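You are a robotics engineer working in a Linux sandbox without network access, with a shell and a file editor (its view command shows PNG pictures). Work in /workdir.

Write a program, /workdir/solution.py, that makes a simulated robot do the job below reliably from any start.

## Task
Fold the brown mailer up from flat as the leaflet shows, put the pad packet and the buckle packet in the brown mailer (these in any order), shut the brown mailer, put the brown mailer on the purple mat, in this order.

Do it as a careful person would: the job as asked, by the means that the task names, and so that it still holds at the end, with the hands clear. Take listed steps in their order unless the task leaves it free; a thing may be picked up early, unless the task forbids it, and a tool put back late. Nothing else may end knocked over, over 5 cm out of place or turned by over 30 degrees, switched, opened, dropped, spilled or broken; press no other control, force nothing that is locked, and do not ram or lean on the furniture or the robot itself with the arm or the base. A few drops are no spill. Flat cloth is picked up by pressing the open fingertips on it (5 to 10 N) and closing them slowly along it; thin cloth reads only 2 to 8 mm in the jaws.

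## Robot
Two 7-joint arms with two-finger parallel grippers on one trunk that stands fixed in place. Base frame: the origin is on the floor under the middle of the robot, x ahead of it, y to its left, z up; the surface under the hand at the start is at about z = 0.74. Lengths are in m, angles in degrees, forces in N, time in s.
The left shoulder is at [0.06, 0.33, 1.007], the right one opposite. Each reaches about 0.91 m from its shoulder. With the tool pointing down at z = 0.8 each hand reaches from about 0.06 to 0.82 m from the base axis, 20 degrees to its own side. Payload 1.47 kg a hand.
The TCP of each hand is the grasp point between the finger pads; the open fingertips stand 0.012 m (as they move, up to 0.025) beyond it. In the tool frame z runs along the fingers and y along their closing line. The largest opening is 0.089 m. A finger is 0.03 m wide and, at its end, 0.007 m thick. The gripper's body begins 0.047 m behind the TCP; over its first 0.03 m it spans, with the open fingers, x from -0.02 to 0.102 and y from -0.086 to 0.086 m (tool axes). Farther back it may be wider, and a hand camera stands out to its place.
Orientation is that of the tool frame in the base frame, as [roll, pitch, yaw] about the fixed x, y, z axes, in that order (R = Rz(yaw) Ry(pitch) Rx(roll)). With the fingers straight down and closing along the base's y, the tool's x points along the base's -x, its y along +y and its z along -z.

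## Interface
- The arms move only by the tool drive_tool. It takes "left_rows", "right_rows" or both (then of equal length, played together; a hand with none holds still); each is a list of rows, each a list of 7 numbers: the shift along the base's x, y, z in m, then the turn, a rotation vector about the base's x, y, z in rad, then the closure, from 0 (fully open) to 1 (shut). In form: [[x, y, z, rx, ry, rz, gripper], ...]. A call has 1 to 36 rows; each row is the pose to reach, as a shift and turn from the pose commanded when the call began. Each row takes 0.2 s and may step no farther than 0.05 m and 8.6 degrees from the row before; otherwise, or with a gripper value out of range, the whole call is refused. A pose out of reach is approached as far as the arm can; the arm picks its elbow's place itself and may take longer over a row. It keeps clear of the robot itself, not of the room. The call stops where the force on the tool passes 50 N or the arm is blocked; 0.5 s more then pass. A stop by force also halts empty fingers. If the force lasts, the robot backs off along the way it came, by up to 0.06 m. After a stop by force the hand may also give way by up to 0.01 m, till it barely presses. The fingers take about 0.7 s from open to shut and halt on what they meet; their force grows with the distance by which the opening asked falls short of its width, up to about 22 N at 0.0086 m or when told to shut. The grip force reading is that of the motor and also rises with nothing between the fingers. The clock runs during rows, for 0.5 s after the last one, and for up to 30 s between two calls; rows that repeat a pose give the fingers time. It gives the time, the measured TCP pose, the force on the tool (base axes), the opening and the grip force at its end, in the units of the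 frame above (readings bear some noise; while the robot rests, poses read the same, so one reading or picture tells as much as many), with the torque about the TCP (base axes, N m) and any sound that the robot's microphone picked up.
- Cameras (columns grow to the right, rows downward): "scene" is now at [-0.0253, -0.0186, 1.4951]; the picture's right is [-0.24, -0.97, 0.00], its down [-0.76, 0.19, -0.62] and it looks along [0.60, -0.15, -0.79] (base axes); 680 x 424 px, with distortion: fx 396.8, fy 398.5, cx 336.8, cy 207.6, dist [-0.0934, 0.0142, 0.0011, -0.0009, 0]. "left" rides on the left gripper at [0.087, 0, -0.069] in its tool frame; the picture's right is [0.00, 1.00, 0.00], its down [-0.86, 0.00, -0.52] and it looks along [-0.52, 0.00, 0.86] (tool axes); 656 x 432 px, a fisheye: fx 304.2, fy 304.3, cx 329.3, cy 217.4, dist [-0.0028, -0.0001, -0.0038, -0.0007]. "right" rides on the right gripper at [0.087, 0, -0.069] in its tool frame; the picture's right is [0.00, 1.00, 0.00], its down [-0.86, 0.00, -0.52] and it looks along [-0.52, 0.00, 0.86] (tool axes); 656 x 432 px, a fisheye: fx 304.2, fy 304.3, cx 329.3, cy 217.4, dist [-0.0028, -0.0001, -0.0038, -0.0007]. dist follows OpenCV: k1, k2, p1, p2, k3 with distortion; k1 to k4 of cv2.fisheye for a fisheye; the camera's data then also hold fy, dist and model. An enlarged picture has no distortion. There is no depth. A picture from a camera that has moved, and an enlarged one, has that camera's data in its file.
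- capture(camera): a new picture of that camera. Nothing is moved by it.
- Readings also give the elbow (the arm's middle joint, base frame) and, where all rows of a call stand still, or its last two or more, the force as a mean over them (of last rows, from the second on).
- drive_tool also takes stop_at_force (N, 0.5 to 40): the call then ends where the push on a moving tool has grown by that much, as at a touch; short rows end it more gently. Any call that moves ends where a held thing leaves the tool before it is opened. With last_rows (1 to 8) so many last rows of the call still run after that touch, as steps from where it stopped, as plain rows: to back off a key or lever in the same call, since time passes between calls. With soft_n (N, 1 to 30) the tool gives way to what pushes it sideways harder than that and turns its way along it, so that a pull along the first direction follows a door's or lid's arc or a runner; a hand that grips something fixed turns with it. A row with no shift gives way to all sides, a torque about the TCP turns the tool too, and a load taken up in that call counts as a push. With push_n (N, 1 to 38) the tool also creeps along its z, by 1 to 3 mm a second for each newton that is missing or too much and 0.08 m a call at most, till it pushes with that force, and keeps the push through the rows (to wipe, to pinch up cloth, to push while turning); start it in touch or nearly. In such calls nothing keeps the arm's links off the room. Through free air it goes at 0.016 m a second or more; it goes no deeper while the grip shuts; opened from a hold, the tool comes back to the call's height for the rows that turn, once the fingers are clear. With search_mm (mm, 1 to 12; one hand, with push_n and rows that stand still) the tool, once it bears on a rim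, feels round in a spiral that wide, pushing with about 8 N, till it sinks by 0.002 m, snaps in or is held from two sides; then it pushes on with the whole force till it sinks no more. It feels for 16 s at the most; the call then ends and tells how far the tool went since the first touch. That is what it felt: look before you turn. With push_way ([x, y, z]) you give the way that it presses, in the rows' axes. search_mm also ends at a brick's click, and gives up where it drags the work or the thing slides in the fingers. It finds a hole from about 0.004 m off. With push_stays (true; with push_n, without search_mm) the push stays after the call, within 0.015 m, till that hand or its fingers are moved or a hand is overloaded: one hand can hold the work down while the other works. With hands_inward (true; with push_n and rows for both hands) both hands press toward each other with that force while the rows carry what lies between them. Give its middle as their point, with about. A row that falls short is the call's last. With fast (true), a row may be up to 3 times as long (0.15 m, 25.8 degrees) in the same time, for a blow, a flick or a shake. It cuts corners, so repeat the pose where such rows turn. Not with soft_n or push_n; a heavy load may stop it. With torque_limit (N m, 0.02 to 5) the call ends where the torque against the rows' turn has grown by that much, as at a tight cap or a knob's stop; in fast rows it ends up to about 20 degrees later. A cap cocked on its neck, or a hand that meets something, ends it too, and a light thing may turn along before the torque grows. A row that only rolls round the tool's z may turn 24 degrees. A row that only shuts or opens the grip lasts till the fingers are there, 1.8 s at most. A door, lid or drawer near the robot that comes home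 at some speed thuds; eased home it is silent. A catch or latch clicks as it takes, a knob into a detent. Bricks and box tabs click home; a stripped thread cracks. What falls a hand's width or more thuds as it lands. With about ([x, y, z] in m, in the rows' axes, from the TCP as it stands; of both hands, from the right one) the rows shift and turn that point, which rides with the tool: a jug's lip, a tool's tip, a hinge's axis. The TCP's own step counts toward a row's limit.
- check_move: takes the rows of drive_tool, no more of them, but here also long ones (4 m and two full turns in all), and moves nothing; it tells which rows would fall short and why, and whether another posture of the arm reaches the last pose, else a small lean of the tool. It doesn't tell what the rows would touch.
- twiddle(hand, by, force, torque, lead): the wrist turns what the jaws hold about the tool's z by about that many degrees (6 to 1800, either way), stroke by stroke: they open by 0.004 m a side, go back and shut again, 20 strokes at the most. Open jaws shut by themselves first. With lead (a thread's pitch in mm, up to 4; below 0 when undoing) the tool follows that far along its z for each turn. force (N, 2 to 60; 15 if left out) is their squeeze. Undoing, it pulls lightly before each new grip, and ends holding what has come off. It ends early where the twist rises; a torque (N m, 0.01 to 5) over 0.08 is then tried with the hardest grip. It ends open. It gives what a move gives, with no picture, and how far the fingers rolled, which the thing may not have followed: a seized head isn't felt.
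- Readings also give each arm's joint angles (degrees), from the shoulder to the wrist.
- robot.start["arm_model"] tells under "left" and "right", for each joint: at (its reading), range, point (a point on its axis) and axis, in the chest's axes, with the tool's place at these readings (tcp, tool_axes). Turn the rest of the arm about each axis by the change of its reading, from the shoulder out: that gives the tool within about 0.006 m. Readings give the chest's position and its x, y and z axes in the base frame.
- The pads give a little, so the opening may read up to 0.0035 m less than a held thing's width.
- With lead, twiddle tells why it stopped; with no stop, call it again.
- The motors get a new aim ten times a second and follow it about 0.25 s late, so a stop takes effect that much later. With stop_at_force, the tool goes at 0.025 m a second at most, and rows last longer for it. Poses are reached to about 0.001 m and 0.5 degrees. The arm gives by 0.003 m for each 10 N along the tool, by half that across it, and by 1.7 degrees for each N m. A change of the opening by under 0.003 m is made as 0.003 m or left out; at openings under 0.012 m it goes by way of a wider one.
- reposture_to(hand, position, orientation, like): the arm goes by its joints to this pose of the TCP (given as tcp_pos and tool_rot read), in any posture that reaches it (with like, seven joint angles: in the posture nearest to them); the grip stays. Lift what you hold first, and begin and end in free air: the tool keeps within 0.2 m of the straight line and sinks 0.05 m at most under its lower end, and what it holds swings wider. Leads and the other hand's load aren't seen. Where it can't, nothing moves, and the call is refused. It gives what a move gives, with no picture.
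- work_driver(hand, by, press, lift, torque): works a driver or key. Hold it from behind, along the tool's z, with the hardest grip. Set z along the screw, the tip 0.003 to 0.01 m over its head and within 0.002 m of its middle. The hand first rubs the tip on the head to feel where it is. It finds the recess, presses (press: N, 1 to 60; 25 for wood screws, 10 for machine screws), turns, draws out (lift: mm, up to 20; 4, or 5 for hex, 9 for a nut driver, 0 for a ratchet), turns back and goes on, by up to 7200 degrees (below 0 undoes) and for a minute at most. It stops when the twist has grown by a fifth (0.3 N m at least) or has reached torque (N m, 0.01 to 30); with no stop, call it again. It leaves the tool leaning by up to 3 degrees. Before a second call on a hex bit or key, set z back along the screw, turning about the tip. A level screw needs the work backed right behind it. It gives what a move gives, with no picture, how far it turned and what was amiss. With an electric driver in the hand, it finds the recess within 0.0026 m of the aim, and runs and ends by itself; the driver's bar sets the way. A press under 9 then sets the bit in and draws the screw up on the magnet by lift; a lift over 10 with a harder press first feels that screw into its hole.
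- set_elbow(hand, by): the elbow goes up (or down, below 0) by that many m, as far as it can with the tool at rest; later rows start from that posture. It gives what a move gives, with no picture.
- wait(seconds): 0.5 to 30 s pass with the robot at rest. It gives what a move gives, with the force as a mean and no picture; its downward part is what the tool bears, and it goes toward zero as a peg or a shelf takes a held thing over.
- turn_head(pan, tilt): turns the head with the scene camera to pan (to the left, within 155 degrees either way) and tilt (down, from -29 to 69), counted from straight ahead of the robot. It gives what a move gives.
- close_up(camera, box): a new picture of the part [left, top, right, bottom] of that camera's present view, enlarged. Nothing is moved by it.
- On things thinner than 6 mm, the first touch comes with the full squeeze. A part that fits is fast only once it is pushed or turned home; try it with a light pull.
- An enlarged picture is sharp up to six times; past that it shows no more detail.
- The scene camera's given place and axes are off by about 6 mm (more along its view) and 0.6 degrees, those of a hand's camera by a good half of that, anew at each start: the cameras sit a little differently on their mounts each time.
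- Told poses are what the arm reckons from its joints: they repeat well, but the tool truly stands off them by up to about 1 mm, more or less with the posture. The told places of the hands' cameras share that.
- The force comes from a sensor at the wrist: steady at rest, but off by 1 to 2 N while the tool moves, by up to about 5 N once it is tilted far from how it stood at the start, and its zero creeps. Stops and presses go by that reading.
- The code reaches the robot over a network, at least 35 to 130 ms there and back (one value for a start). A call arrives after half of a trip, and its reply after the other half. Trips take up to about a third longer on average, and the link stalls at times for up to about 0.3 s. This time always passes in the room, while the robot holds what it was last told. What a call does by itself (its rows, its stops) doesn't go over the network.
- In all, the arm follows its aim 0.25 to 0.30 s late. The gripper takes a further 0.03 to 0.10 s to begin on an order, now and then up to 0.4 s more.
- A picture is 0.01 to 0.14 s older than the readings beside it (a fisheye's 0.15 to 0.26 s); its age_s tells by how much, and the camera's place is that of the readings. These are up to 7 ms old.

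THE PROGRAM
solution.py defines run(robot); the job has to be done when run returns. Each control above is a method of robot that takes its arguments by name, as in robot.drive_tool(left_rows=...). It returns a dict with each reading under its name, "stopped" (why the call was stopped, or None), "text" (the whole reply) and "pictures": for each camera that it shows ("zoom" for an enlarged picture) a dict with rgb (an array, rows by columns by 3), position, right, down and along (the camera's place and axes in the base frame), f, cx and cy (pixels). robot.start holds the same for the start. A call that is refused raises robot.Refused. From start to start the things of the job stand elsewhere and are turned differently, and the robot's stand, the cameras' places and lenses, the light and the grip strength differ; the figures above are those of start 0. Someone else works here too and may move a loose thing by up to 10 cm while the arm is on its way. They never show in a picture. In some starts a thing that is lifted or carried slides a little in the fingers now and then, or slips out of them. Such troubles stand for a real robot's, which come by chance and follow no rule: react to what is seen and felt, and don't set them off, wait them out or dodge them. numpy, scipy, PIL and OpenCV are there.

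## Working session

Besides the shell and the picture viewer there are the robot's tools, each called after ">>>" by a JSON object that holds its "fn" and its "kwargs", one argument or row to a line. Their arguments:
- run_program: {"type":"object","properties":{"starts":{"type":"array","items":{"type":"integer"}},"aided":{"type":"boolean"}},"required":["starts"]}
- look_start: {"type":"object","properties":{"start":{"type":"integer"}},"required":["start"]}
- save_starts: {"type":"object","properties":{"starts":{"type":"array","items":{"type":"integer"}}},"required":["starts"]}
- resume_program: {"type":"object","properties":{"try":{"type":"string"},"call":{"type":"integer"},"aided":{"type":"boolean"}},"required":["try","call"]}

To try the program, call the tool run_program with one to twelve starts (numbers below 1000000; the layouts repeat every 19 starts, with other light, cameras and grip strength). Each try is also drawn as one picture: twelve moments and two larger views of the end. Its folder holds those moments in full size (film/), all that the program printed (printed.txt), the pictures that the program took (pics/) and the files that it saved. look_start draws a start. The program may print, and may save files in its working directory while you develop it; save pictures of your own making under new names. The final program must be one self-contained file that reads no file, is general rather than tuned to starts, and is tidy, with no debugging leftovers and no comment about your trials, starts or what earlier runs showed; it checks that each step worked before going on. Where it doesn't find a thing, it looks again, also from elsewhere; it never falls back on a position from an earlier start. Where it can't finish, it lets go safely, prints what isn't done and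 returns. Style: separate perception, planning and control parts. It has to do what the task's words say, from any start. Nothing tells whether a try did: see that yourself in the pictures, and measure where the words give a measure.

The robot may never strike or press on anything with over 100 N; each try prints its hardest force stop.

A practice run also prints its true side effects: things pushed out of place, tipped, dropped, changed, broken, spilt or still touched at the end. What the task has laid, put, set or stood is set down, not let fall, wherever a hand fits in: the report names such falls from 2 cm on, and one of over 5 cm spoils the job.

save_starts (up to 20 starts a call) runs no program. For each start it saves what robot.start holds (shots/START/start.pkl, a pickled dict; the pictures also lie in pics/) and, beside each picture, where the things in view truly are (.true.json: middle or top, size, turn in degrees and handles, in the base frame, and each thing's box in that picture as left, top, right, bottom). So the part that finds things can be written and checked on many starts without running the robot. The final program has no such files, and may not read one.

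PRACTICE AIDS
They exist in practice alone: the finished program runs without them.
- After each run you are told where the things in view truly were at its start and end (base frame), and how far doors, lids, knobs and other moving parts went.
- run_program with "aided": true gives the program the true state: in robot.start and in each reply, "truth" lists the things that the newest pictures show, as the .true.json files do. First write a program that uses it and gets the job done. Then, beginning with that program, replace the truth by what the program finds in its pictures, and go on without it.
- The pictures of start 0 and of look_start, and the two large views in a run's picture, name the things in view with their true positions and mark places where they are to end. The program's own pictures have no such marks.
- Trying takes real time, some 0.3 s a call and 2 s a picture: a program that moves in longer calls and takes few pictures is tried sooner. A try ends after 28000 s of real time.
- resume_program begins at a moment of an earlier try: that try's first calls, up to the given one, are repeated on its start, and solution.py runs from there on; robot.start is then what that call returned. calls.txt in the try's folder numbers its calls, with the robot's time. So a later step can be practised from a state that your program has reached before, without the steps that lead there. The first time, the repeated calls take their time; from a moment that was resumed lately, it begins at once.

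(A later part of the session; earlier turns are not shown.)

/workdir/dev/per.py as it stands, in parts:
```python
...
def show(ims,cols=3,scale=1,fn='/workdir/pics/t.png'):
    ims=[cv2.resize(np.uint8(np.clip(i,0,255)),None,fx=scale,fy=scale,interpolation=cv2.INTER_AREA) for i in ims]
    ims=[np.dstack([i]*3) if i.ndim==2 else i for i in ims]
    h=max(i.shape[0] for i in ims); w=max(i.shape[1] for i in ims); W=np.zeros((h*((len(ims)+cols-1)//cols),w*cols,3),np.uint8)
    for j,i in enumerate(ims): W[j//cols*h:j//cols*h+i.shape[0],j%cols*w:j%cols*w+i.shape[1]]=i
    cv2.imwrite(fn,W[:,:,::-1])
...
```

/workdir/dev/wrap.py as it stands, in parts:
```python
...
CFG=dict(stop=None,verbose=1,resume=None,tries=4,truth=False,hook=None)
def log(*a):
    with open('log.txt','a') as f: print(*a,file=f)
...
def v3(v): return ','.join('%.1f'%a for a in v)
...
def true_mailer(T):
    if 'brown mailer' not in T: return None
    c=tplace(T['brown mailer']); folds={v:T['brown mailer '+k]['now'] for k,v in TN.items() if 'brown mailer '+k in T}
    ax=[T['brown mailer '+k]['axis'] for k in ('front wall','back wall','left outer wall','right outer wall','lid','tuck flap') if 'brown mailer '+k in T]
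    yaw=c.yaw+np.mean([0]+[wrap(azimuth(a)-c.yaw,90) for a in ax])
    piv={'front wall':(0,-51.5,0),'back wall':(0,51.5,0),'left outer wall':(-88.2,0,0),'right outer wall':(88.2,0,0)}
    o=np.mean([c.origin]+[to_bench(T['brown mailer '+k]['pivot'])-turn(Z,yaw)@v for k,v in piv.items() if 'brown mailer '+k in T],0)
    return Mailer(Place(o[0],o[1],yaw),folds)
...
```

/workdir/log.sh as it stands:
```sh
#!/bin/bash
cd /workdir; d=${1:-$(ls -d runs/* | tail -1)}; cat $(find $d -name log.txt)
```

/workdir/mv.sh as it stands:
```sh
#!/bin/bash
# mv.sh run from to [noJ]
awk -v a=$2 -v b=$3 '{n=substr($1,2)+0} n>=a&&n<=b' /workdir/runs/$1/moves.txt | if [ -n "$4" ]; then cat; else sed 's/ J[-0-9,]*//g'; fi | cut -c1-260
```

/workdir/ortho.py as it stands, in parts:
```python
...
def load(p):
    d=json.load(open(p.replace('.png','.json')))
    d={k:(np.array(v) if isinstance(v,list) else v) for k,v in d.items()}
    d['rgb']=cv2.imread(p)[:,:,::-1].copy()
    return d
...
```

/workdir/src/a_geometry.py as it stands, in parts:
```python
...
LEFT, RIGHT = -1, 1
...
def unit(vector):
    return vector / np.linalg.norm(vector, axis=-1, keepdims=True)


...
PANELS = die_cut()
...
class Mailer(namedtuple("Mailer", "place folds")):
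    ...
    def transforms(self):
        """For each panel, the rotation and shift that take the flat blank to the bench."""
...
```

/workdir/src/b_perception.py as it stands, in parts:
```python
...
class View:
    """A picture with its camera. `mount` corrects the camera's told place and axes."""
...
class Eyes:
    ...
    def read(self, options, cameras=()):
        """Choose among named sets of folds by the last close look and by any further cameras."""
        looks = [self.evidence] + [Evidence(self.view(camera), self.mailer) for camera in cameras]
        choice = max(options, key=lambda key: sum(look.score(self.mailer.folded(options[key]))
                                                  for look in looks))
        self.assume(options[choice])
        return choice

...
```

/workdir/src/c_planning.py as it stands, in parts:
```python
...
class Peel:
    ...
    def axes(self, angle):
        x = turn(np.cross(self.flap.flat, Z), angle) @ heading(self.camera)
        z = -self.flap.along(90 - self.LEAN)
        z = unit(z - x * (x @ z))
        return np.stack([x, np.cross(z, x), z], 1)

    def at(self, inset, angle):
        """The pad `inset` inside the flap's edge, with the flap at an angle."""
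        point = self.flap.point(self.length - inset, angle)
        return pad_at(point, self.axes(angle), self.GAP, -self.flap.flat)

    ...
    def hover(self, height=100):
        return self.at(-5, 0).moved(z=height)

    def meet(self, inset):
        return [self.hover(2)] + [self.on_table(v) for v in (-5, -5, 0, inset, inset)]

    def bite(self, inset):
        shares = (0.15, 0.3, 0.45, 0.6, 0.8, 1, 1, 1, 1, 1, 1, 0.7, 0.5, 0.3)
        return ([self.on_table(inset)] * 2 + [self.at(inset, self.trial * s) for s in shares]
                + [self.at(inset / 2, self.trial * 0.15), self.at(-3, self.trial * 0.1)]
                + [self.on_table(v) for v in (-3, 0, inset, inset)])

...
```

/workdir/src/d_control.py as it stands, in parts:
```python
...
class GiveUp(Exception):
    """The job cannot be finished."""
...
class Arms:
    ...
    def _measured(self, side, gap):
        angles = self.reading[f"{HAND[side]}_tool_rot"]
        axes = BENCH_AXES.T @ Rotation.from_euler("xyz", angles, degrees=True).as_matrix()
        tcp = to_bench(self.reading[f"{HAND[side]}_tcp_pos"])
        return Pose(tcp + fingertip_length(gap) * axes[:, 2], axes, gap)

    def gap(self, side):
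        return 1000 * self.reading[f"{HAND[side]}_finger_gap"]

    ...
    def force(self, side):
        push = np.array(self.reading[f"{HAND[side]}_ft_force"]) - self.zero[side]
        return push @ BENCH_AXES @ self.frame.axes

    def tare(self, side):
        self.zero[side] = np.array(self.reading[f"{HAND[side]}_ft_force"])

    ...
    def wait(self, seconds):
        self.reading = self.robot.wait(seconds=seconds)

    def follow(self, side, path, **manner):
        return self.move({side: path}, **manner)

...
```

```bash
cd /workdir && cat > dev/hook.py <<'E'
def _hook(job,spy):
    A=job.arms
    def ov(tag):
        m=true_mailer(spy.all); ax,sh=(p[list(PANELS).index('right wing')] for p in m.transforms())
        q=A._measured(RIGHT,A.gap(RIGHT)); y=q.axes[:,1]*np.sign(q.axes[1,1]); o=[]
        for k in (-12,12):
            e=(q.tip+y*q.gap/2+k*q.axes[:,0]-sh)@ax; o.append('x%.0f under %.1f in %.1f'%(e[0],-e[2],-(e[:2]-(77,203))@unit(np.array([17,48.]))))
        log(tag,o,'F',v3(A.force(RIGHT)),'b %.1f l %.1f w %.1f'%(m.folds['back'],m.folds['lid'],m.folds['right wing']))
    def crack(side,peel):
        A.follow(side,[peel.hover(50),peel.hover(8)]); A.tare(side); inset=.9*peel.push
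        A.follow(side,peel.meet(inset),step=8); ov('meet')
        inset+=np.clip((peel.push+1-A.force(side)@peel.flap.flat)/1.5,-2,4)
        b=peel.bite(inset)
        A.follow(side,b[:9]); ov('top'); A.follow(side,b[11:]); ov('bite')
        A.follow(side,[peel.at(inset,a) for a in (2,4,7,10)]); ov('10')
        A.wait(2); ov('wait')
        A.follow(side,[peel.at(inset+.5,a) for a in (12,14,16)]); ov('16')
        A.wait(2); ov('wait')
        A.follow(side,[peel.at(inset+1.5,a) for a in (18,20)]); ov('20')
        A.wait(1); ov('wait')
        for a in (22,24,26,28):
            A.follow(side,[peel.at(inset+2.5,a)]); ov(a)
        raise GiveUp('x')
    A.crack=crack
CFG['hook']=_hook
E
./mk "truth=True,tries=1" 060_start3 "back wall"
```

```text
resume at call 62
```

>>> {"fn": "resume_program", "kwargs": {
  "try": "060_start3",
  "call": 62,
  "aided": true
}}

```text
start 3: the program ran to its end; ended at 157 s after 24 calls; force stops 0; side effects: spares box is still touched; spares box right dust is still touched; picture: runs/061_start3/film.png
truly, at the start (base frame, m): brown mailer middle [0.482, -0.086, 0.742], turned -94.0 degrees; pad packet middle [0.478, 0.319, 0.748], turned -126.0 degrees; brown mailer inside top [0.486, -0.086, 0.743], turned -94.0 degrees; buckle packet middle [0.668, 0.158, 0.748], turned -56.0 degrees; purple mat top [0.57, -0.4, 0.742], turned -90.0 degrees; brown mailer right front ear middle [0.395, -0.187, 0.742], turned to -0.0 degrees (shut 90.0, open 0.0); brown mailer right outer wall middle [0.473, -0.202, 0.742], turned to 1.0 degrees (shut 90.0, open 0.0); brown mailer right wall top middle [0.471, -0.234, 0.743], turned to 0.1 degrees (shut 90.0, open 0.0); brown mailer left inner wall middle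 [0.494, 0.094, 0.742], turned to -0.0 degrees (shut 90.0, open 0.0); brown mailer front wall middle [0.402, -0.08, 0.742], turned to 0.0 degrees (shut 90.0, open 0.0); brown mailer left wall top middle [0.492, 0.063, 0.742], turned to -0.0 degrees (shut 90.0, open 0.0); brown mailer right inner wall middle [0.469, -0.265, 0.743], turned to 0.0 degrees (shut 90.0, open 0.0); brown mailer left front ear middle [0.411, 0.027, 0.742], turned to 0.0 degrees (shut 90.0, open 0.0); brown mailer left outer wall middle [0.49, 0.031, 0.742], turned to 0.1 degrees (shut 90.0, open 0.0); brown mailer right back ear middle [0.552, -0.198, 0.742], turned to -0.0 degrees (shut 90.0, open 0.0); brown mailer back wall middle [0.561, -0.091, 0.742], turned to -0.0 degrees (shut 90.0, open 0.0)
truly, at the end (base frame, m): brown mailer middle [0.487, -0.003, 0.741], turned -92.0 degrees; pad packet middle [0.478, 0.319, 0.748], turned -126.0 degrees; brown mailer inside top [0.491, -0.003, 0.743], turned -92.0 degrees; buckle packet middle [0.661, 0.247, 0.748], turned -57.0 degrees; purple mat top [0.57, -0.4, 0.742], turned -90.0 degrees; brown mailer right lid wing middle [0.63, -0.106, 0.787], turned to 0.5 degrees (shut 90.0, open 0.0); brown mailer front wall middle [0.434, -0.001, 0.77], turned to 87.8 degrees (shut 90.0, open 0.0); brown mailer back wall middle [0.565, -0.006, 0.751], turned to 19.0 degrees (shut 90.0, open 0.0); brown mailer left outer wall middle [0.491, 0.114, 0.742], turned to 0.3 degrees (shut 90.0, open 0.0); brown mailer left front ear middle [0.429, 0.105, 0.768], turned to -25.0 degrees (shut 90.0, open 0.0); brown mailer lid middle [0.634, -0.009, 0.787], turned to 13.1 degrees (shut 90.0, open 0.0); brown mailer tuck flap middle [0.697, -0.011, 0.826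], turned to 0.0 degrees (shut 90.0, open 0.0); brown mailer right back ear middle [0.559, -0.113, 0.75], turned to 0.2 degrees (shut 90.0, open 0.0); brown mailer left back ear middle [0.568, 0.101, 0.75], turned to 0.2 degrees (shut 90.0, open 0.0); brown mailer left wall top middle [0.492, 0.146, 0.742], turned to -0.0 degrees (shut 90.0, open 0.0); brown mailer right front ear middle [0.42, -0.106, 0.768], turned to -25.0 degrees (shut 90.0, open 0.0)
truly, parts that move: brown mailer right front ear turns from 90 (shut) to 0 (open) degrees: -0 at the start, -52.6 to -0 on the way, -25 at the end; brown mailer right outer wall turns from 90 (shut) to 0 (open) degrees: 1 at the start, -0 to 1 on the way, 0.1 at the end; brown mailer right wall top turns from 90 (shut) to 0 (open) degrees: 0.1 at the start, 0.1 to 0.1 on the way, 0.1 at the end; brown mailer left inner wall turns from 90 (shut) to 0 (open) degrees: -0 at the start, -0 to -0 on the way, -0 at the end; brown mailer front wall turns from 90 (shut) to 0 (open) degrees: 0 at the start, 0 to 153.2 on the way, 87.8 at the end; brown mailer left wall top turns from 90 (shut) to 0 (open) degrees: -0 at the start, -0 to -0 on the way, -0 at the end; brown mailer right inner wall turns from 90 (shut) to 0 (open) degrees: 0 at the start, 0 to 0 on the way, 0 at the end; brown mailer left front ear turns from 90 (shut) to 0 (open) degrees: 0 at the start, -52.6 to 0 on the way, -25 at the end
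```

```bash
cd /workdir; ./log.sh; ./mv.sh 060_start13 26 50 | grep -v "stand_aside.*| $" | cut -c1-200;  ./mv.sh 060_start13 122 150 | grep -v "press<\|| $"; ./log.sh runs/060_start13 | grep "read.*back"; ./log.sh runs/060_start1 | sed -n '/square/,/lock/p';  ./mv.sh 060_start8 25 32 J
```

```text
#1 t=0 real=1 fold the back wall up
  #3 track 0.006 err 0.4,-1.6,0.2
  #9 track 0.005 err 0.3,-1.6,0.2
meet ['x85 under -0.8 in 1.3', 'x108 under -0.7 in 1.2'] F -0.2,5.2,1.4 b 0.0 l -0.0 w 0.0
top ['x84 under -0.9 in 2.1', 'x107 under -1.0 in 2.0'] F 0.5,4.3,0.1 b 9.6 l 8.0 w 0.6
bite ['x82 under 0.3 in 1.9', 'x105 under 0.6 in 1.6'] F 0.1,5.9,0.9 b 0.1 l 0.6 w 0.5
10 ['x82 under 0.3 in 2.2', 'x104 under 0.3 in 1.9'] F 1.3,4.5,0.6 b 6.8 l 5.5 w 0.5
wait ['x82 under 0.1 in 2.3', 'x104 under 0.1 in 2.0'] F 1.6,3.9,0.4 b 6.7 l 5.5 w 0.5
16 ['x82 under -0.3 in 2.4', 'x105 under -0.5 in 2.1'] F 1.4,3.3,-0.5 b 10.4 l 8.3 w 0.5
wait ['x82 under -0.3 in 2.6', 'x105 under -0.4 in 2.3'] F 1.6,4.1,-0.2 b 10.5 l 8.3 w 0.5
20 ['x83 under -0.8 in 2.5', 'x105 under -0.9 in 2.1'] F 1.7,4.9,0.6 b 12.5 l 11.0 w 0.5
wait ['x83 under -0.5 in 2.6', 'x105 under -0.6 in 2.2'] F 1.7,4.9,0.5 b 12.6 l 11.0 w 0.5
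22 ['x82 under -1.0 in 2.7', 'x105 under -1.3 in 2.3'] F 1.2,5.1,0.7 b 13.9 l 12.2 w 0.5
24 ['x83 under -1.1 in 2.5', 'x106 under -1.2 in 2.1'] F 1.4,4.3,0.5 b 15.3 l 12.9 w 0.5
26 ['x83 under -1.3 in 2.5', 'x105 under -1.6 in 2.2'] F 1.3,5.2,1.0 b 17.2 l 13.1 w 0.5
28 ['x83 under -2.1 in 2.9', 'x106 under -2.3 in 2.6'] F 1.2,4.9,0.6 b 19.0 l 13.1 w 0.5
GIVEUP x
#26 park l -276.5,594.6,30.4 g39.6 F0.3,-0.1,-0.2 |  buc -272.0,597.0,28.0 z35 t0
#27 set_down<park l -276.9,594.9,6.2 g39.6 F-0.1,0.1,0.0 | 
#28 set_down<park l -273.1,596.7,89.6 g47.2 F-0.1,0.2,-0.4 | 
#29 repose<drag l -71.9,627.9,100.4 g47.2 F0.1,0.2,0.1 | 
#30 repose<drag r 161.6,325.5,99.9 g88.7 F0.1,-0.1,0.0 | 
#32 drag<lay_out l -156.2,619.0,1.0 g0.0 F-0.1,0.4,0.1 r 57.3,371.9,2.4 g0.0 F-1.8,-1.0,5.2 |  box 0.0,505.0,-83.7
#33 drag<lay_out l -152.4,395.3,0.5 g0.0 F0.1,0.1,0.2 r 140.8,537.1,2.4 g0.0 F-1.8,-2.5,5.8 |  box 41.9,591.6,-73.2
#34 drag<lay_out l -167.7,378.4,39.9 g0.0 F0.2,-0.1,0.1 r 168.1,560.6,39.9 g0.0 F-0.2,0.1,0.3 |  box 54.1,593.2,-70.9
#36 drag<lay_out l -138.4,633.9,2.1 g0.0 F0.9,1.7,4.1 r 87.3,396.6,2.4 g0.0 F2.2,1.1,6.0 |  box -1.7,535.6,-72.6
#37 drag<lay_out l -166.2,404.3,0.4 g0.0 F-0.1,0.0,0.1 r 138.5,522.0,2.0 g0.0 F0.3,-3.7,7.0 |  box 9.2,591.0,-59.3
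#38 drag<lay_out l -167.0,379.8,40.0 g0.0 F0.1,0.1,0.0 r 167.9,560.2,39.5 g0.0 F0.1,-0.4,0.0 |  box 20.6,591.0,-57.2
#40 drag<lay_out l -167.9,590.9,0.4 g0.0 F-0.8,0.6,0.2 r 103.0,415.1,2.4 g0.0 F2.2,1.6,6.0 |  box -18.2,515.4,-55.1
#41 drag<lay_out l -151.4,395.8,0.6 g0.0 F0.2,-0.2,0.3 r 150.5,544.3,2.3 g0.0 F-0.5,-2.3,6.9 |  box -0.6,545.4,-21.1
#42 drag<lay_out l -167.6,378.8,40.2 g0.0 F0.1,0.0,0.0 r 167.6,560.1,40.4 g0.0 F0.0,0.0,0.2 |  box 15.0,544.0,-15.0
#44 drag<lay_out l -167.1,379.3,40.5 g0.0 F-0.3,0.0,-0.1 r 167.0,560.6,40.3 g0.0 F-0.2,0.0,0.6 |  box 5.4,527.4,-14.5
#46 drag<lay_out l -167.6,379.2,39.9 g0.0 F-0.1,0.0,0.0 r 167.2,560.8,40.5 g0.0 F-0.2,-0.1,0.3 |  box 0.6,509.0,-11.0
#48 retreat<withdraw l -167.6,379.4,130.8 g24.8 F-0.1,-0.1,0.0 | 
#50 retreat<withdraw r 167.3,560.2,130.1 g24.8 F-0.1,-0.1,0.3 | 
#122 lift<fold_back l -10.8,-10.1,89.7 g0.0 F0.4,-0.2,0.0 | LWg=-1
#128 crease<fold_back r 8.2,14.0,26.0 g0.0 F5.9,3.5,33.6 | back=146 LBE=-19 RBE=-19
#129 wait<crease  | fron=75 back=158 lid=-7 LBE=-60 RBE=-60
#130 crease<fold_back r 190.3,99.3,154.3 g0.0 F0.0,-0.3,0.7 | back=82 LBE=-28 RBE=-28
#131 repose<stand_aside r 249.7,-43.1,170.5 g0.0 F-0.1,-0.1,0.3 | lid=1
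#134 let_go<fold_back l -169.7,-15.5,119.5 g68.8 F0.3,-0.1,0.1 |  box -0.9,489.6,-3.5
#145 crease<fold_back r 8.8,10.0,22.5 g0.0 F7.3,0.2,29.1 | back=154 lid=-1 LBE=-46 RBE=-46
#146 wait<crease  | back=161 lid=-13 LBE=-74 RBE=-74
#147 crease<fold_back r 188.8,99.2,154.1 g0.0 F-0.2,0.1,0.5 | back=97 lid=1 LBE=-39 RBE=-39
  #136 read 84 {'back': 82, 'LBE': -28, 'RBE': -28}
  #153 read 98 {'back': 97, 'LBE': -39, 'RBE': -39}
  #169 read 80 {'back': 80}
  #198 read 82 {'back': 82}
  #225 read 92 {'back': 91}
#160 t=347 real=754 square the walls
  #164 read sprung {'LW': 51, 'LC': 40, 'LL': 63}
  #165 track 0.012 err 1.2,-0.6,-0.3
  #169 read 84 {'back': 82}
  #169 read 84 {'fron': 84}
  #169 HITCH the walls lean outward
  #170 track 0.014 err 0.7,-0.4,-0.3
  #174 read 86 {'back': 86}
  #174 read 86 {'fron': 85}
#174 t=378 real=823 lock the left wall
#25 pick l -195.3,553.0,29.8 g39.2 F0.1,-0.1,-0.3 J-30,50,60,100,-47,74,11 | 
#26 park l -246.8,574.8,30.0 g39.2 F0.4,-0.2,-0.4 J-35,51,60,98,-48,74,5 |  buc -249.0,572.0,54.0 z34 t0
#27 set_down<park l -246.8,574.8,6.0 g39.2 F0.2,-0.1,-0.1 J-34,53,57,98,-50,72,6 | 
#28 set_down<park l -244.1,578.2,90.4 g47.5 F0.6,-0.2,-0.1 J-35,46,63,95,-44,80,3 | 
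#29 repose<drag l -31.6,414.9,100.4 g47.5 F0.0,0.0,-0.1 J-32,24,75,126,-30,52,-83 | 
#30 retreat<withdraw l -31.9,414.6,190.0 g59.2 F0.4,-0.1,0.0 J-47,20,94,119,-22,64,-88 | 
#31 repose<stand_aside l -250.2,439.9,170.0 g59.2 F0.1,-0.3,0.1 J-84,53,111,133,-50,78,-98 | 
#32 repose<stand_aside r 250.1,440.6,170.6 g88.9 F0.1,0.0,0.2 J-83,53,110,134,-51,78,-97 | 
```

```bash
cd /workdir && for s in 13 8 3 7 18 1 17 9; do ./log.sh runs/060_start$s | sed -n '1,/front wall/p' | grep "find\|calib" | sed 's/.*err//' | tr '\n' ' '; echo; grep -h "crease<fold_back" runs/060_start$s/moves.txt | head -1 | sed 's/ J[-0-9,]*//g'; grep -h "drag<" runs/060_start$s/moves.txt | awk '{print $4,$6,$9,$11}' | tr '\n' ';' | cut -c1-330; echo; done; ls runs/060_start13/film; cat > /tmp/v.py <<'E'
exec(open('dev/per.py').read())
ims=[]
for n in ('031_scene','043_scene'):
    d=pickle.load(open(f'runs/060_start13/{n}.pkl','rb')); v=View(d['pic'],'scene',d['mounts']['scene']); ims.append(v.rgb)
show(ims,2)
E
python3 /tmp/v.py
```

```text
 0.5,-2.5,0.3  1.9,-3.9,0.2  -0.1,-1.8,0.1  1.2,-2.1,-0.1  1.1,-1.7,0.1  0.6,-1.7,-0.1  0.6,-1.9,0.4  1.0,-2.4,0.4  0.4,-1.9,0.3  0.4,-1.7,-0.0  0.2,-2.0,0.0  0.1,-1.8,-0.1  1.2,-0.7,-0.0 
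#128 crease<fold_back r 8.2,14.0,26.0 g0.0 F5.9,3.5,33.6 | back=146 LBE=-19 RBE=-19
-156.2,619.0,1.0 F-0.1,0.4,0.1 57.3,371.9,2.4 F-1.8,-1.0,5.2;-152.4,395.3,0.5 F0.1,0.1,0.2 140.8,537.1,2.4 F-1.8,-2.5,5.8;-167.7,378.4,39.9 F0.2,-0.1,0.1 168.1,560.6,39.9 F-0.2,0.1,0.3;-138.4,633.9,2.1 F0.9,1.7,4.1 87.3,396.6,2.4 F2.2,1.1,6.0;-166.2,404.3,0.4 F-0.1,0.0,0.1 138.5,522.0,2.0 F0.3,-3.7,7.0;-167.0,379.8,40.0 F0.1,0.1

 -3.0,-13.0,-0.3  -3.0,-13.0,-0.3  -3.4,-13.0,-0.2  -3.7,-12.5,-0.7  -3.5,-11.4,-0.6  0.3,-0.9,-0.2 
#106 crease<fold_back r 8.0,13.8,24.1 g0.0 F5.8,5.5,35.7 | back=146 lid=2 LBE=-18 RBE=-18 box -7.5,391.7,1.8
-125.0,379.3,0.2 F0.2,0.1,-0.2 196.1,404.5,2.5 F4.3,0.2,9.7;-168.2,474.8,40.1 F0.1,0.3,-0.6 167.4,293.1,40.9 F-0.1,-0.2,0.0;-150.3,458.4,2.2 F1.5,-1.5,5.2 151.7,309.0,0.0 F0.1,-0.1,0.5;-167.7,474.2,39.8 F0.1,0.1,0.1 167.5,293.0,40.3 F0.2,0.1,0.0;

 -4.6,-1.3,0.8  -4.8,-1.3,0.7  -4.7,-2.3,0.6  -4.7,-2.7,0.4  0.3,-1.5,-0.2 
-167.3,384.2,-0.1 F0.1,-0.1,-0.2 163.8,564.6,2.6 F-2.8,-1.8,7.4;-167.0,384.3,40.6 F0.0,-0.2,-0.6 167.5,565.3,39.7 F-0.6,0.3,0.0;-167.5,384.9,39.8 F-0.1,-0.1,-0.2 167.4,565.2,40.8 F-0.2,0.3,-0.2;

 -14.4,-3.5,0.2  -14.2,-3.7,0.3  -13.9,-4.7,0.3  -14.1,-4.7,-0.0  0.6,0.4,0.2 
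#76 crease<fold_back r 7.4,13.0,24.7 g0.0 F5.0,4.4,30.2 | back=145 LBE=-16 RBE=-16 box 9.0,466.7,-0.7
-158.5,562.0,2.3 F-0.4,-1.7,5.4 150.2,456.1,3.2 F1.5,2.8,6.9;-167.5,565.1,39.9 F-0.1,0.0,-0.4 167.8,384.9,40.1 F0.4,0.2,0.1;-167.8,565.3,40.2 F0.3,0.0,-0.1 167.9,384.0,40.5 F0.1,0.1,-0.1;

 1.8,-3.4,0.0  1.9,-3.3,0.0  1.2,-2.9,-0.1  2.0,-3.4,-0.2  -0.0,0.3,-0.3 
#89 crease<fold_back r 7.5,13.2,25.0 g0.0 F6.1,4.7,34.1 | back=145 LBE=-16 RBE=-16 box -1.7,469.3,-1.8
-180.5,497.3,0.5 F-1.3,-0.5,-0.3 119.9,615.7,1.0 F3.5,1.4,3.6;-121.2,334.4,39.7 F0.0,0.0,-0.2 19.7,691.3,41.0 F0.3,0.3,-0.2;-164.9,616.8,0.5 F-0.2,0.7,0.5 71.1,391.3,0.8 F0.4,-0.2,0.3;-150.6,400.1,0.7 F0.1,0.1,-0.2 151.4,549.2,0.9 F-0.1,0.2,0.0;-168.3,384.6,40.0 F-0.2,0.3,-0.4 168.3,565.3,40.8 F-0.1,-0.2,0.0;

 0.5,7.2,0.5  1.2,7.2,0.6  -0.4,6.9,0.7  -0.0,6.6,0.6  0.2,6.4,0.7  0.2,-0.8,-0.1 
#89 crease<fold_back r 7.5,13.4,25.7 g0.0 F5.2,4.5,31.3 | back=146 LBE=-17 RBE=-17 box 1.3,479.1,-2.9
-133.2,407.7,0.6 F0.6,-0.6,0.3 163.9,544.8,2.6 F2.3,-0.4,5.9;-167.6,384.3,40.5 F0.4,-0.1,0.0 167.5,565.4,40.2 F-0.1,-0.1,0.1;-168.0,384.6,40.5 F0.2,-0.5,-0.1 167.6,565.8,40.3 F-0.2,-0.1,0.1;-168.0,384.7,40.4 F0.3,0.1,0.2 167.8,565.3,40.2 F0.0,-0.2,0.1;

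 -2.7,5.4,0.1  -2.5,5.5,0.1  -2.7,5.5,-0.2  -2.6,5.3,-0.1  -0.2,-0.4,-0.0 
#108 crease<fold_back r 7.3,13.3,24.6 g0.0 F7.0,4.7,35.0 | back=146 LBE=-16 RBE=-16 box -4.6,419.4,-5.6
-161.5,353.9,2.4 F1.0,2.4,5.6 163.8,527.2,0.7 F0.4,0.1,1.3;-167.1,348.7,40.3 F-0.3,0.0,-0.1 167.7,529.9,40.0 F-0.4,-0.6,0.2;-167.7,348.8,40.9 F-0.2,0.4,0.1 167.9,530.2,39.6 F-0.1,0.6,0.3;

 8.4,2.0,0.4  8.1,2.3,0.4  9.3,0.8,0.5  9.1,1.1,0.5  9.3,0.9,0.7  0.4,-1.3,0.3 
#79 crease<fold_back r 8.0,14.1,24.4 g0.0 F6.9,3.8,35.3 | back=146 LBE=-17 RBE=-17 box 0.3,394.2,-0.7
-127.8,354.1,0.8 F0.8,-0.6,1.8 168.2,479.3,2.6 F-0.6,2.3,5.3;-167.5,494.4,40.6 F-0.1,0.1,-0.2 167.5,312.9,40.1 F0.0,0.2,0.1;-148.5,474.9,2.1 F-2.3,-1.5,6.3 145.0,332.9,2.6 F-1.7,-0.6,7.0;-168.4,494.4,40.2 F-0.4,0.2,-0.3 167.5,312.8,40.5 F0.1,0.2,0.3;-168.2,494.3,39.8 F-0.6,0.5,-0.1 167.2,313.1,40.9 F0.0,0.0,0.3;

00_0s.png
01_23s.png
02_67s.png
03_107s.png
04_143s.png
05_181s.png
06_289s.png
07_401s.png
08_496s.png
09_584s.png
10_647s.png
11_685s.png
```

View /workdir/pics/t.png

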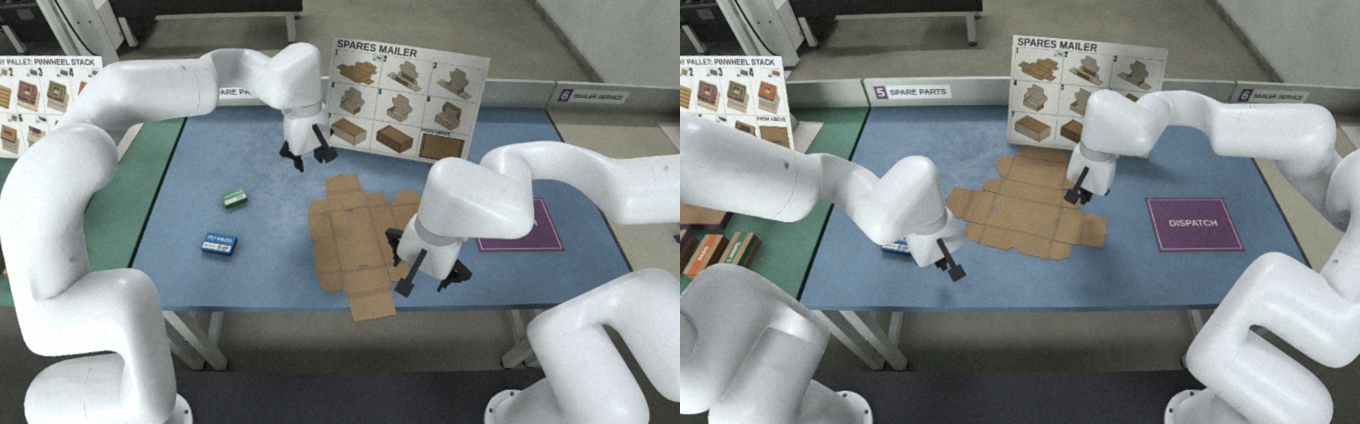

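```bash
cd /workdir && wc -l src/*.py && cat mk && cat sub.py && ls dev
```

```text
  155 src/a_geometry.py
  480 src/b_perception.py
  509 src/c_planning.py
  203 src/d_control.py
  497 src/e_job.py
 1844 total
#!/bin/bash
# mk final | mk "cfg python" [run step]
cd /workdir; cat src/[a-e]_*.py > solution.py
if [ "$1" != final ]; then cat dev/wrap.py >> solution.py; [ -f dev/hook.py ] && cat dev/hook.py >> solution.py; echo "CFG.update($1)" >> solution.py
 if [ -n "$2" ]; then l=$(grep "'what': '[a-z ]*$3" runs/$2*/states.txt | head -1); echo "CFG.update(resume=$l)" >> solution.py; base=$(cat runs/$2*/base 2>/dev/null || echo 0); echo "resume at call $(( $(echo "$l" | sed "s/{'n': \([0-9]*\).*/\1/") + base ))"; fi
fi; python3 -m py_compile solution.py
FILES=dict(G='/workdir/src/a_geometry.py',P='/workdir/src/b_perception.py',C='/workdir/src/c_planning.py',D='/workdir/src/d_control.py',J='/workdir/src/e_job.py',W='/workdir/dev/wrap.py')
def sub(f,a,b):
    f=FILES.get(f,f); s=open(f).read(); assert s.count(a)==1,(f,a,s.count(a)); open(f,'w').write(s.replace(a,b))
def between(f,a,z,b):
    f=FILES.get(f,f); s=open(f).read(); assert s.count(a)==1,(f,a,s.count(a)); i=s.index(a); j=s.index(z,i+1); open(f,'w').write(s[:i]+b+s[j:])
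col.py
col2.py
e1.py
e2.py
e3.py
e4.py
e5.py
hook.py
kin.py
lib.py
mk
model.py
over.py
per.py
r.py
st.py
wrap.py
```

```bash
cd /workdir && cat src/a_geometry.py
```

```text
"""Fold a roll-end mailer, pack two packets in it, shut it and put it on the purple mat.

The file has five parts: geometry, perception, planning, control and the job.
Lengths are in mm, angles in degrees, forces in N. The bench frame has x to the robot's right,
y ahead and z up from the table. The mailer's frame has its origin under the middle of its
floor and y toward its lid. A side is -1 for left and +1 for right.
"""
import re
from collections import namedtuple
from contextlib import suppress

import cv2
import numpy as np
from scipy import ndimage
from scipy.optimize import least_squares
from scipy.spatial.transform import Rotation

# ================================================================================================
# Geometry
# ================================================================================================

X, Y, Z = np.eye(3)
LEFT, RIGHT = -1, 1
HAND = {LEFT: "left", RIGHT: "right"}
BENCH_AXES = np.array([[0.0, 1, 0], [-1, 0, 0], [0, 0, 1]])
BENCH_ORIGIN = np.array([0, 0, 0.74])


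def cosd(angle):
    return np.cos(np.radians(angle))


def sind(angle):
    return np.sin(np.radians(angle))


def wrap(angle, period=360):
    return (angle + period / 2) % period - period / 2


def azimuth(vector):
    return np.degrees(np.arctan2(vector[1], vector[0]))


def heading(angle):
    return np.array([cosd(angle), sind(angle), 0])


def unit(vector):
    return vector / np.linalg.norm(vector, axis=-1, keepdims=True)


def turn(axis, angle):
    """Rotation matrix about a unit axis."""
    return cv2.Rodrigues(np.radians(angle) * np.asarray(axis, float))[0]


def turn_between(start, end):
    """Rotation vector, in radians, from one orientation to another."""
    return Rotation.from_matrix(end @ start.T).as_rotvec()


def to_bench(point):
    return BENCH_AXES.T @ (np.asarray(point) - BENCH_ORIGIN) * 1000


def to_base(point):
    return BENCH_ORIGIN + BENCH_AXES @ point / 1000


class Place(namedtuple("Place", "x y yaw")):
    """Where a thing stands on the bench, and the frame that goes with it."""

    @property
    def origin(self):
        return np.array([self.x, self.y, 0])

    @property
    def axes(self):
        return turn(Z, self.yaw)

    def outward(self, points):
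        """Own coordinates to bench coordinates."""
        return np.asarray(points) @ self.axes.T + self.origin

    def inward(self, points):
        """Bench coordinates to own coordinates."""
        return (np.asarray(points) - self.origin) @ self.axes

    def near(self, other, distance, angle):
        return (np.linalg.norm(self.origin - other.origin) < distance
                and abs(wrap(self.yaw - other.yaw)) < angle)


BENCH = Place(0, 0, 0)

HALF_CARD = 1.5
Panel = namedtuple("Panel", "parent hinge outward outline")


def die_cut():
    """The panels of the flat blank. Each hangs on its parent by a crease through `hinge`."""
    def both_halves(half):
        return half + [(-x, y) for x, y in reversed(half)]

    panels = {
        "floor": Panel(None, None, None, both_halves([(88.2, -51.5), (88.2, 51.5)])),
        "front": Panel("floor", (0, -51.5), -Y, both_halves(
            [(4, -98.5), (9, -102), (11, -108.5), (85, -108.5), (85, -51.5)])),
        "back": Panel("floor", (0, 51.5), Y, both_halves([(85, 51.5), (85, 108.3)])),
        "lid": Panel("back", (0, 108.3), Y, both_halves([(77, 108.3), (77, 208.1)])),
        "tuck": Panel("lid", (0, 208.1), Y, both_halves(
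            [(72.5, 208.1), (72.5, 240), (70, 250), (62.5, 257.5), (52.5, 260)])),
    }
    right_half = {
        "front ear": ("front", [(84.9, -55), (132, -55), (132, -92), (108, -106.3),
                                (84.9, -106.5)]),
        "back ear": ("back", [(84.9, 55), (132, 55), (132, 92), (108, 106.3), (84.9, 106.5)]),
        "wall": ("floor", [(88.2, -53), (145.3, -53), (145.3, 53), (88.2, 53)]),
        "crest": ("{} wall", [(145.3, -49.5), (152, -49.5), (152, 49.5), (145.3, 49.5)]),
        "liner": ("{} crest", [(152, -49.3), (207.5, -46), (207.5, 46), (152, 49.3)]),
        "wing": ("lid", [(77, 111.5), (87, 113), (96, 118), (106, 127), (116, 140), (125, 154),
                         (125, 186), (77, 203)]),
    }
    for side, word in HAND.items():
        for name, (parent, outline) in right_half.items():
            outline = [(side * x, y) for x, y in outline]
            panels[f"{word} {name}"] = Panel(parent.format(word), outline[0], side * X, outline)
    return panels


PANELS = die_cut()
BLANK_CENTRE, BLANK_RADIUS = np.array([0, 42.5, 0]), 226
MAT_SIZE, MAT_HEIGHT = (220, 170), 2
PACKET_SIZE = {"pad": (75, 48, 17), "buckle": (60, 40, 16)}


class Mailer(namedtuple("Mailer", "place folds")):
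    """The mailer's place and the angles of its creases, by panel name."""

    def folded(self, folds):
        return Mailer(self.place, {**self.folds, **folds})

    def transforms(self):
        """For each panel, the rotation and shift that take the flat blank to the bench."""
        frames = {"floor": (self.place.axes, self.place.origin)}
        for name, panel in PANELS.items():
            if panel.parent:
                fold = turn((panel.outward[1], -panel.outward[0], 0), self.folds.get(name, 0))
                hinge = np.array([*panel.hinge, HALF_CARD])
                axes, shift = frames[panel.parent]
                frames[name] = axes @ fold, axes @ (hinge - fold @ hinge) + shift
        return tuple(np.array(part) for part in zip(*frames.values()))
```

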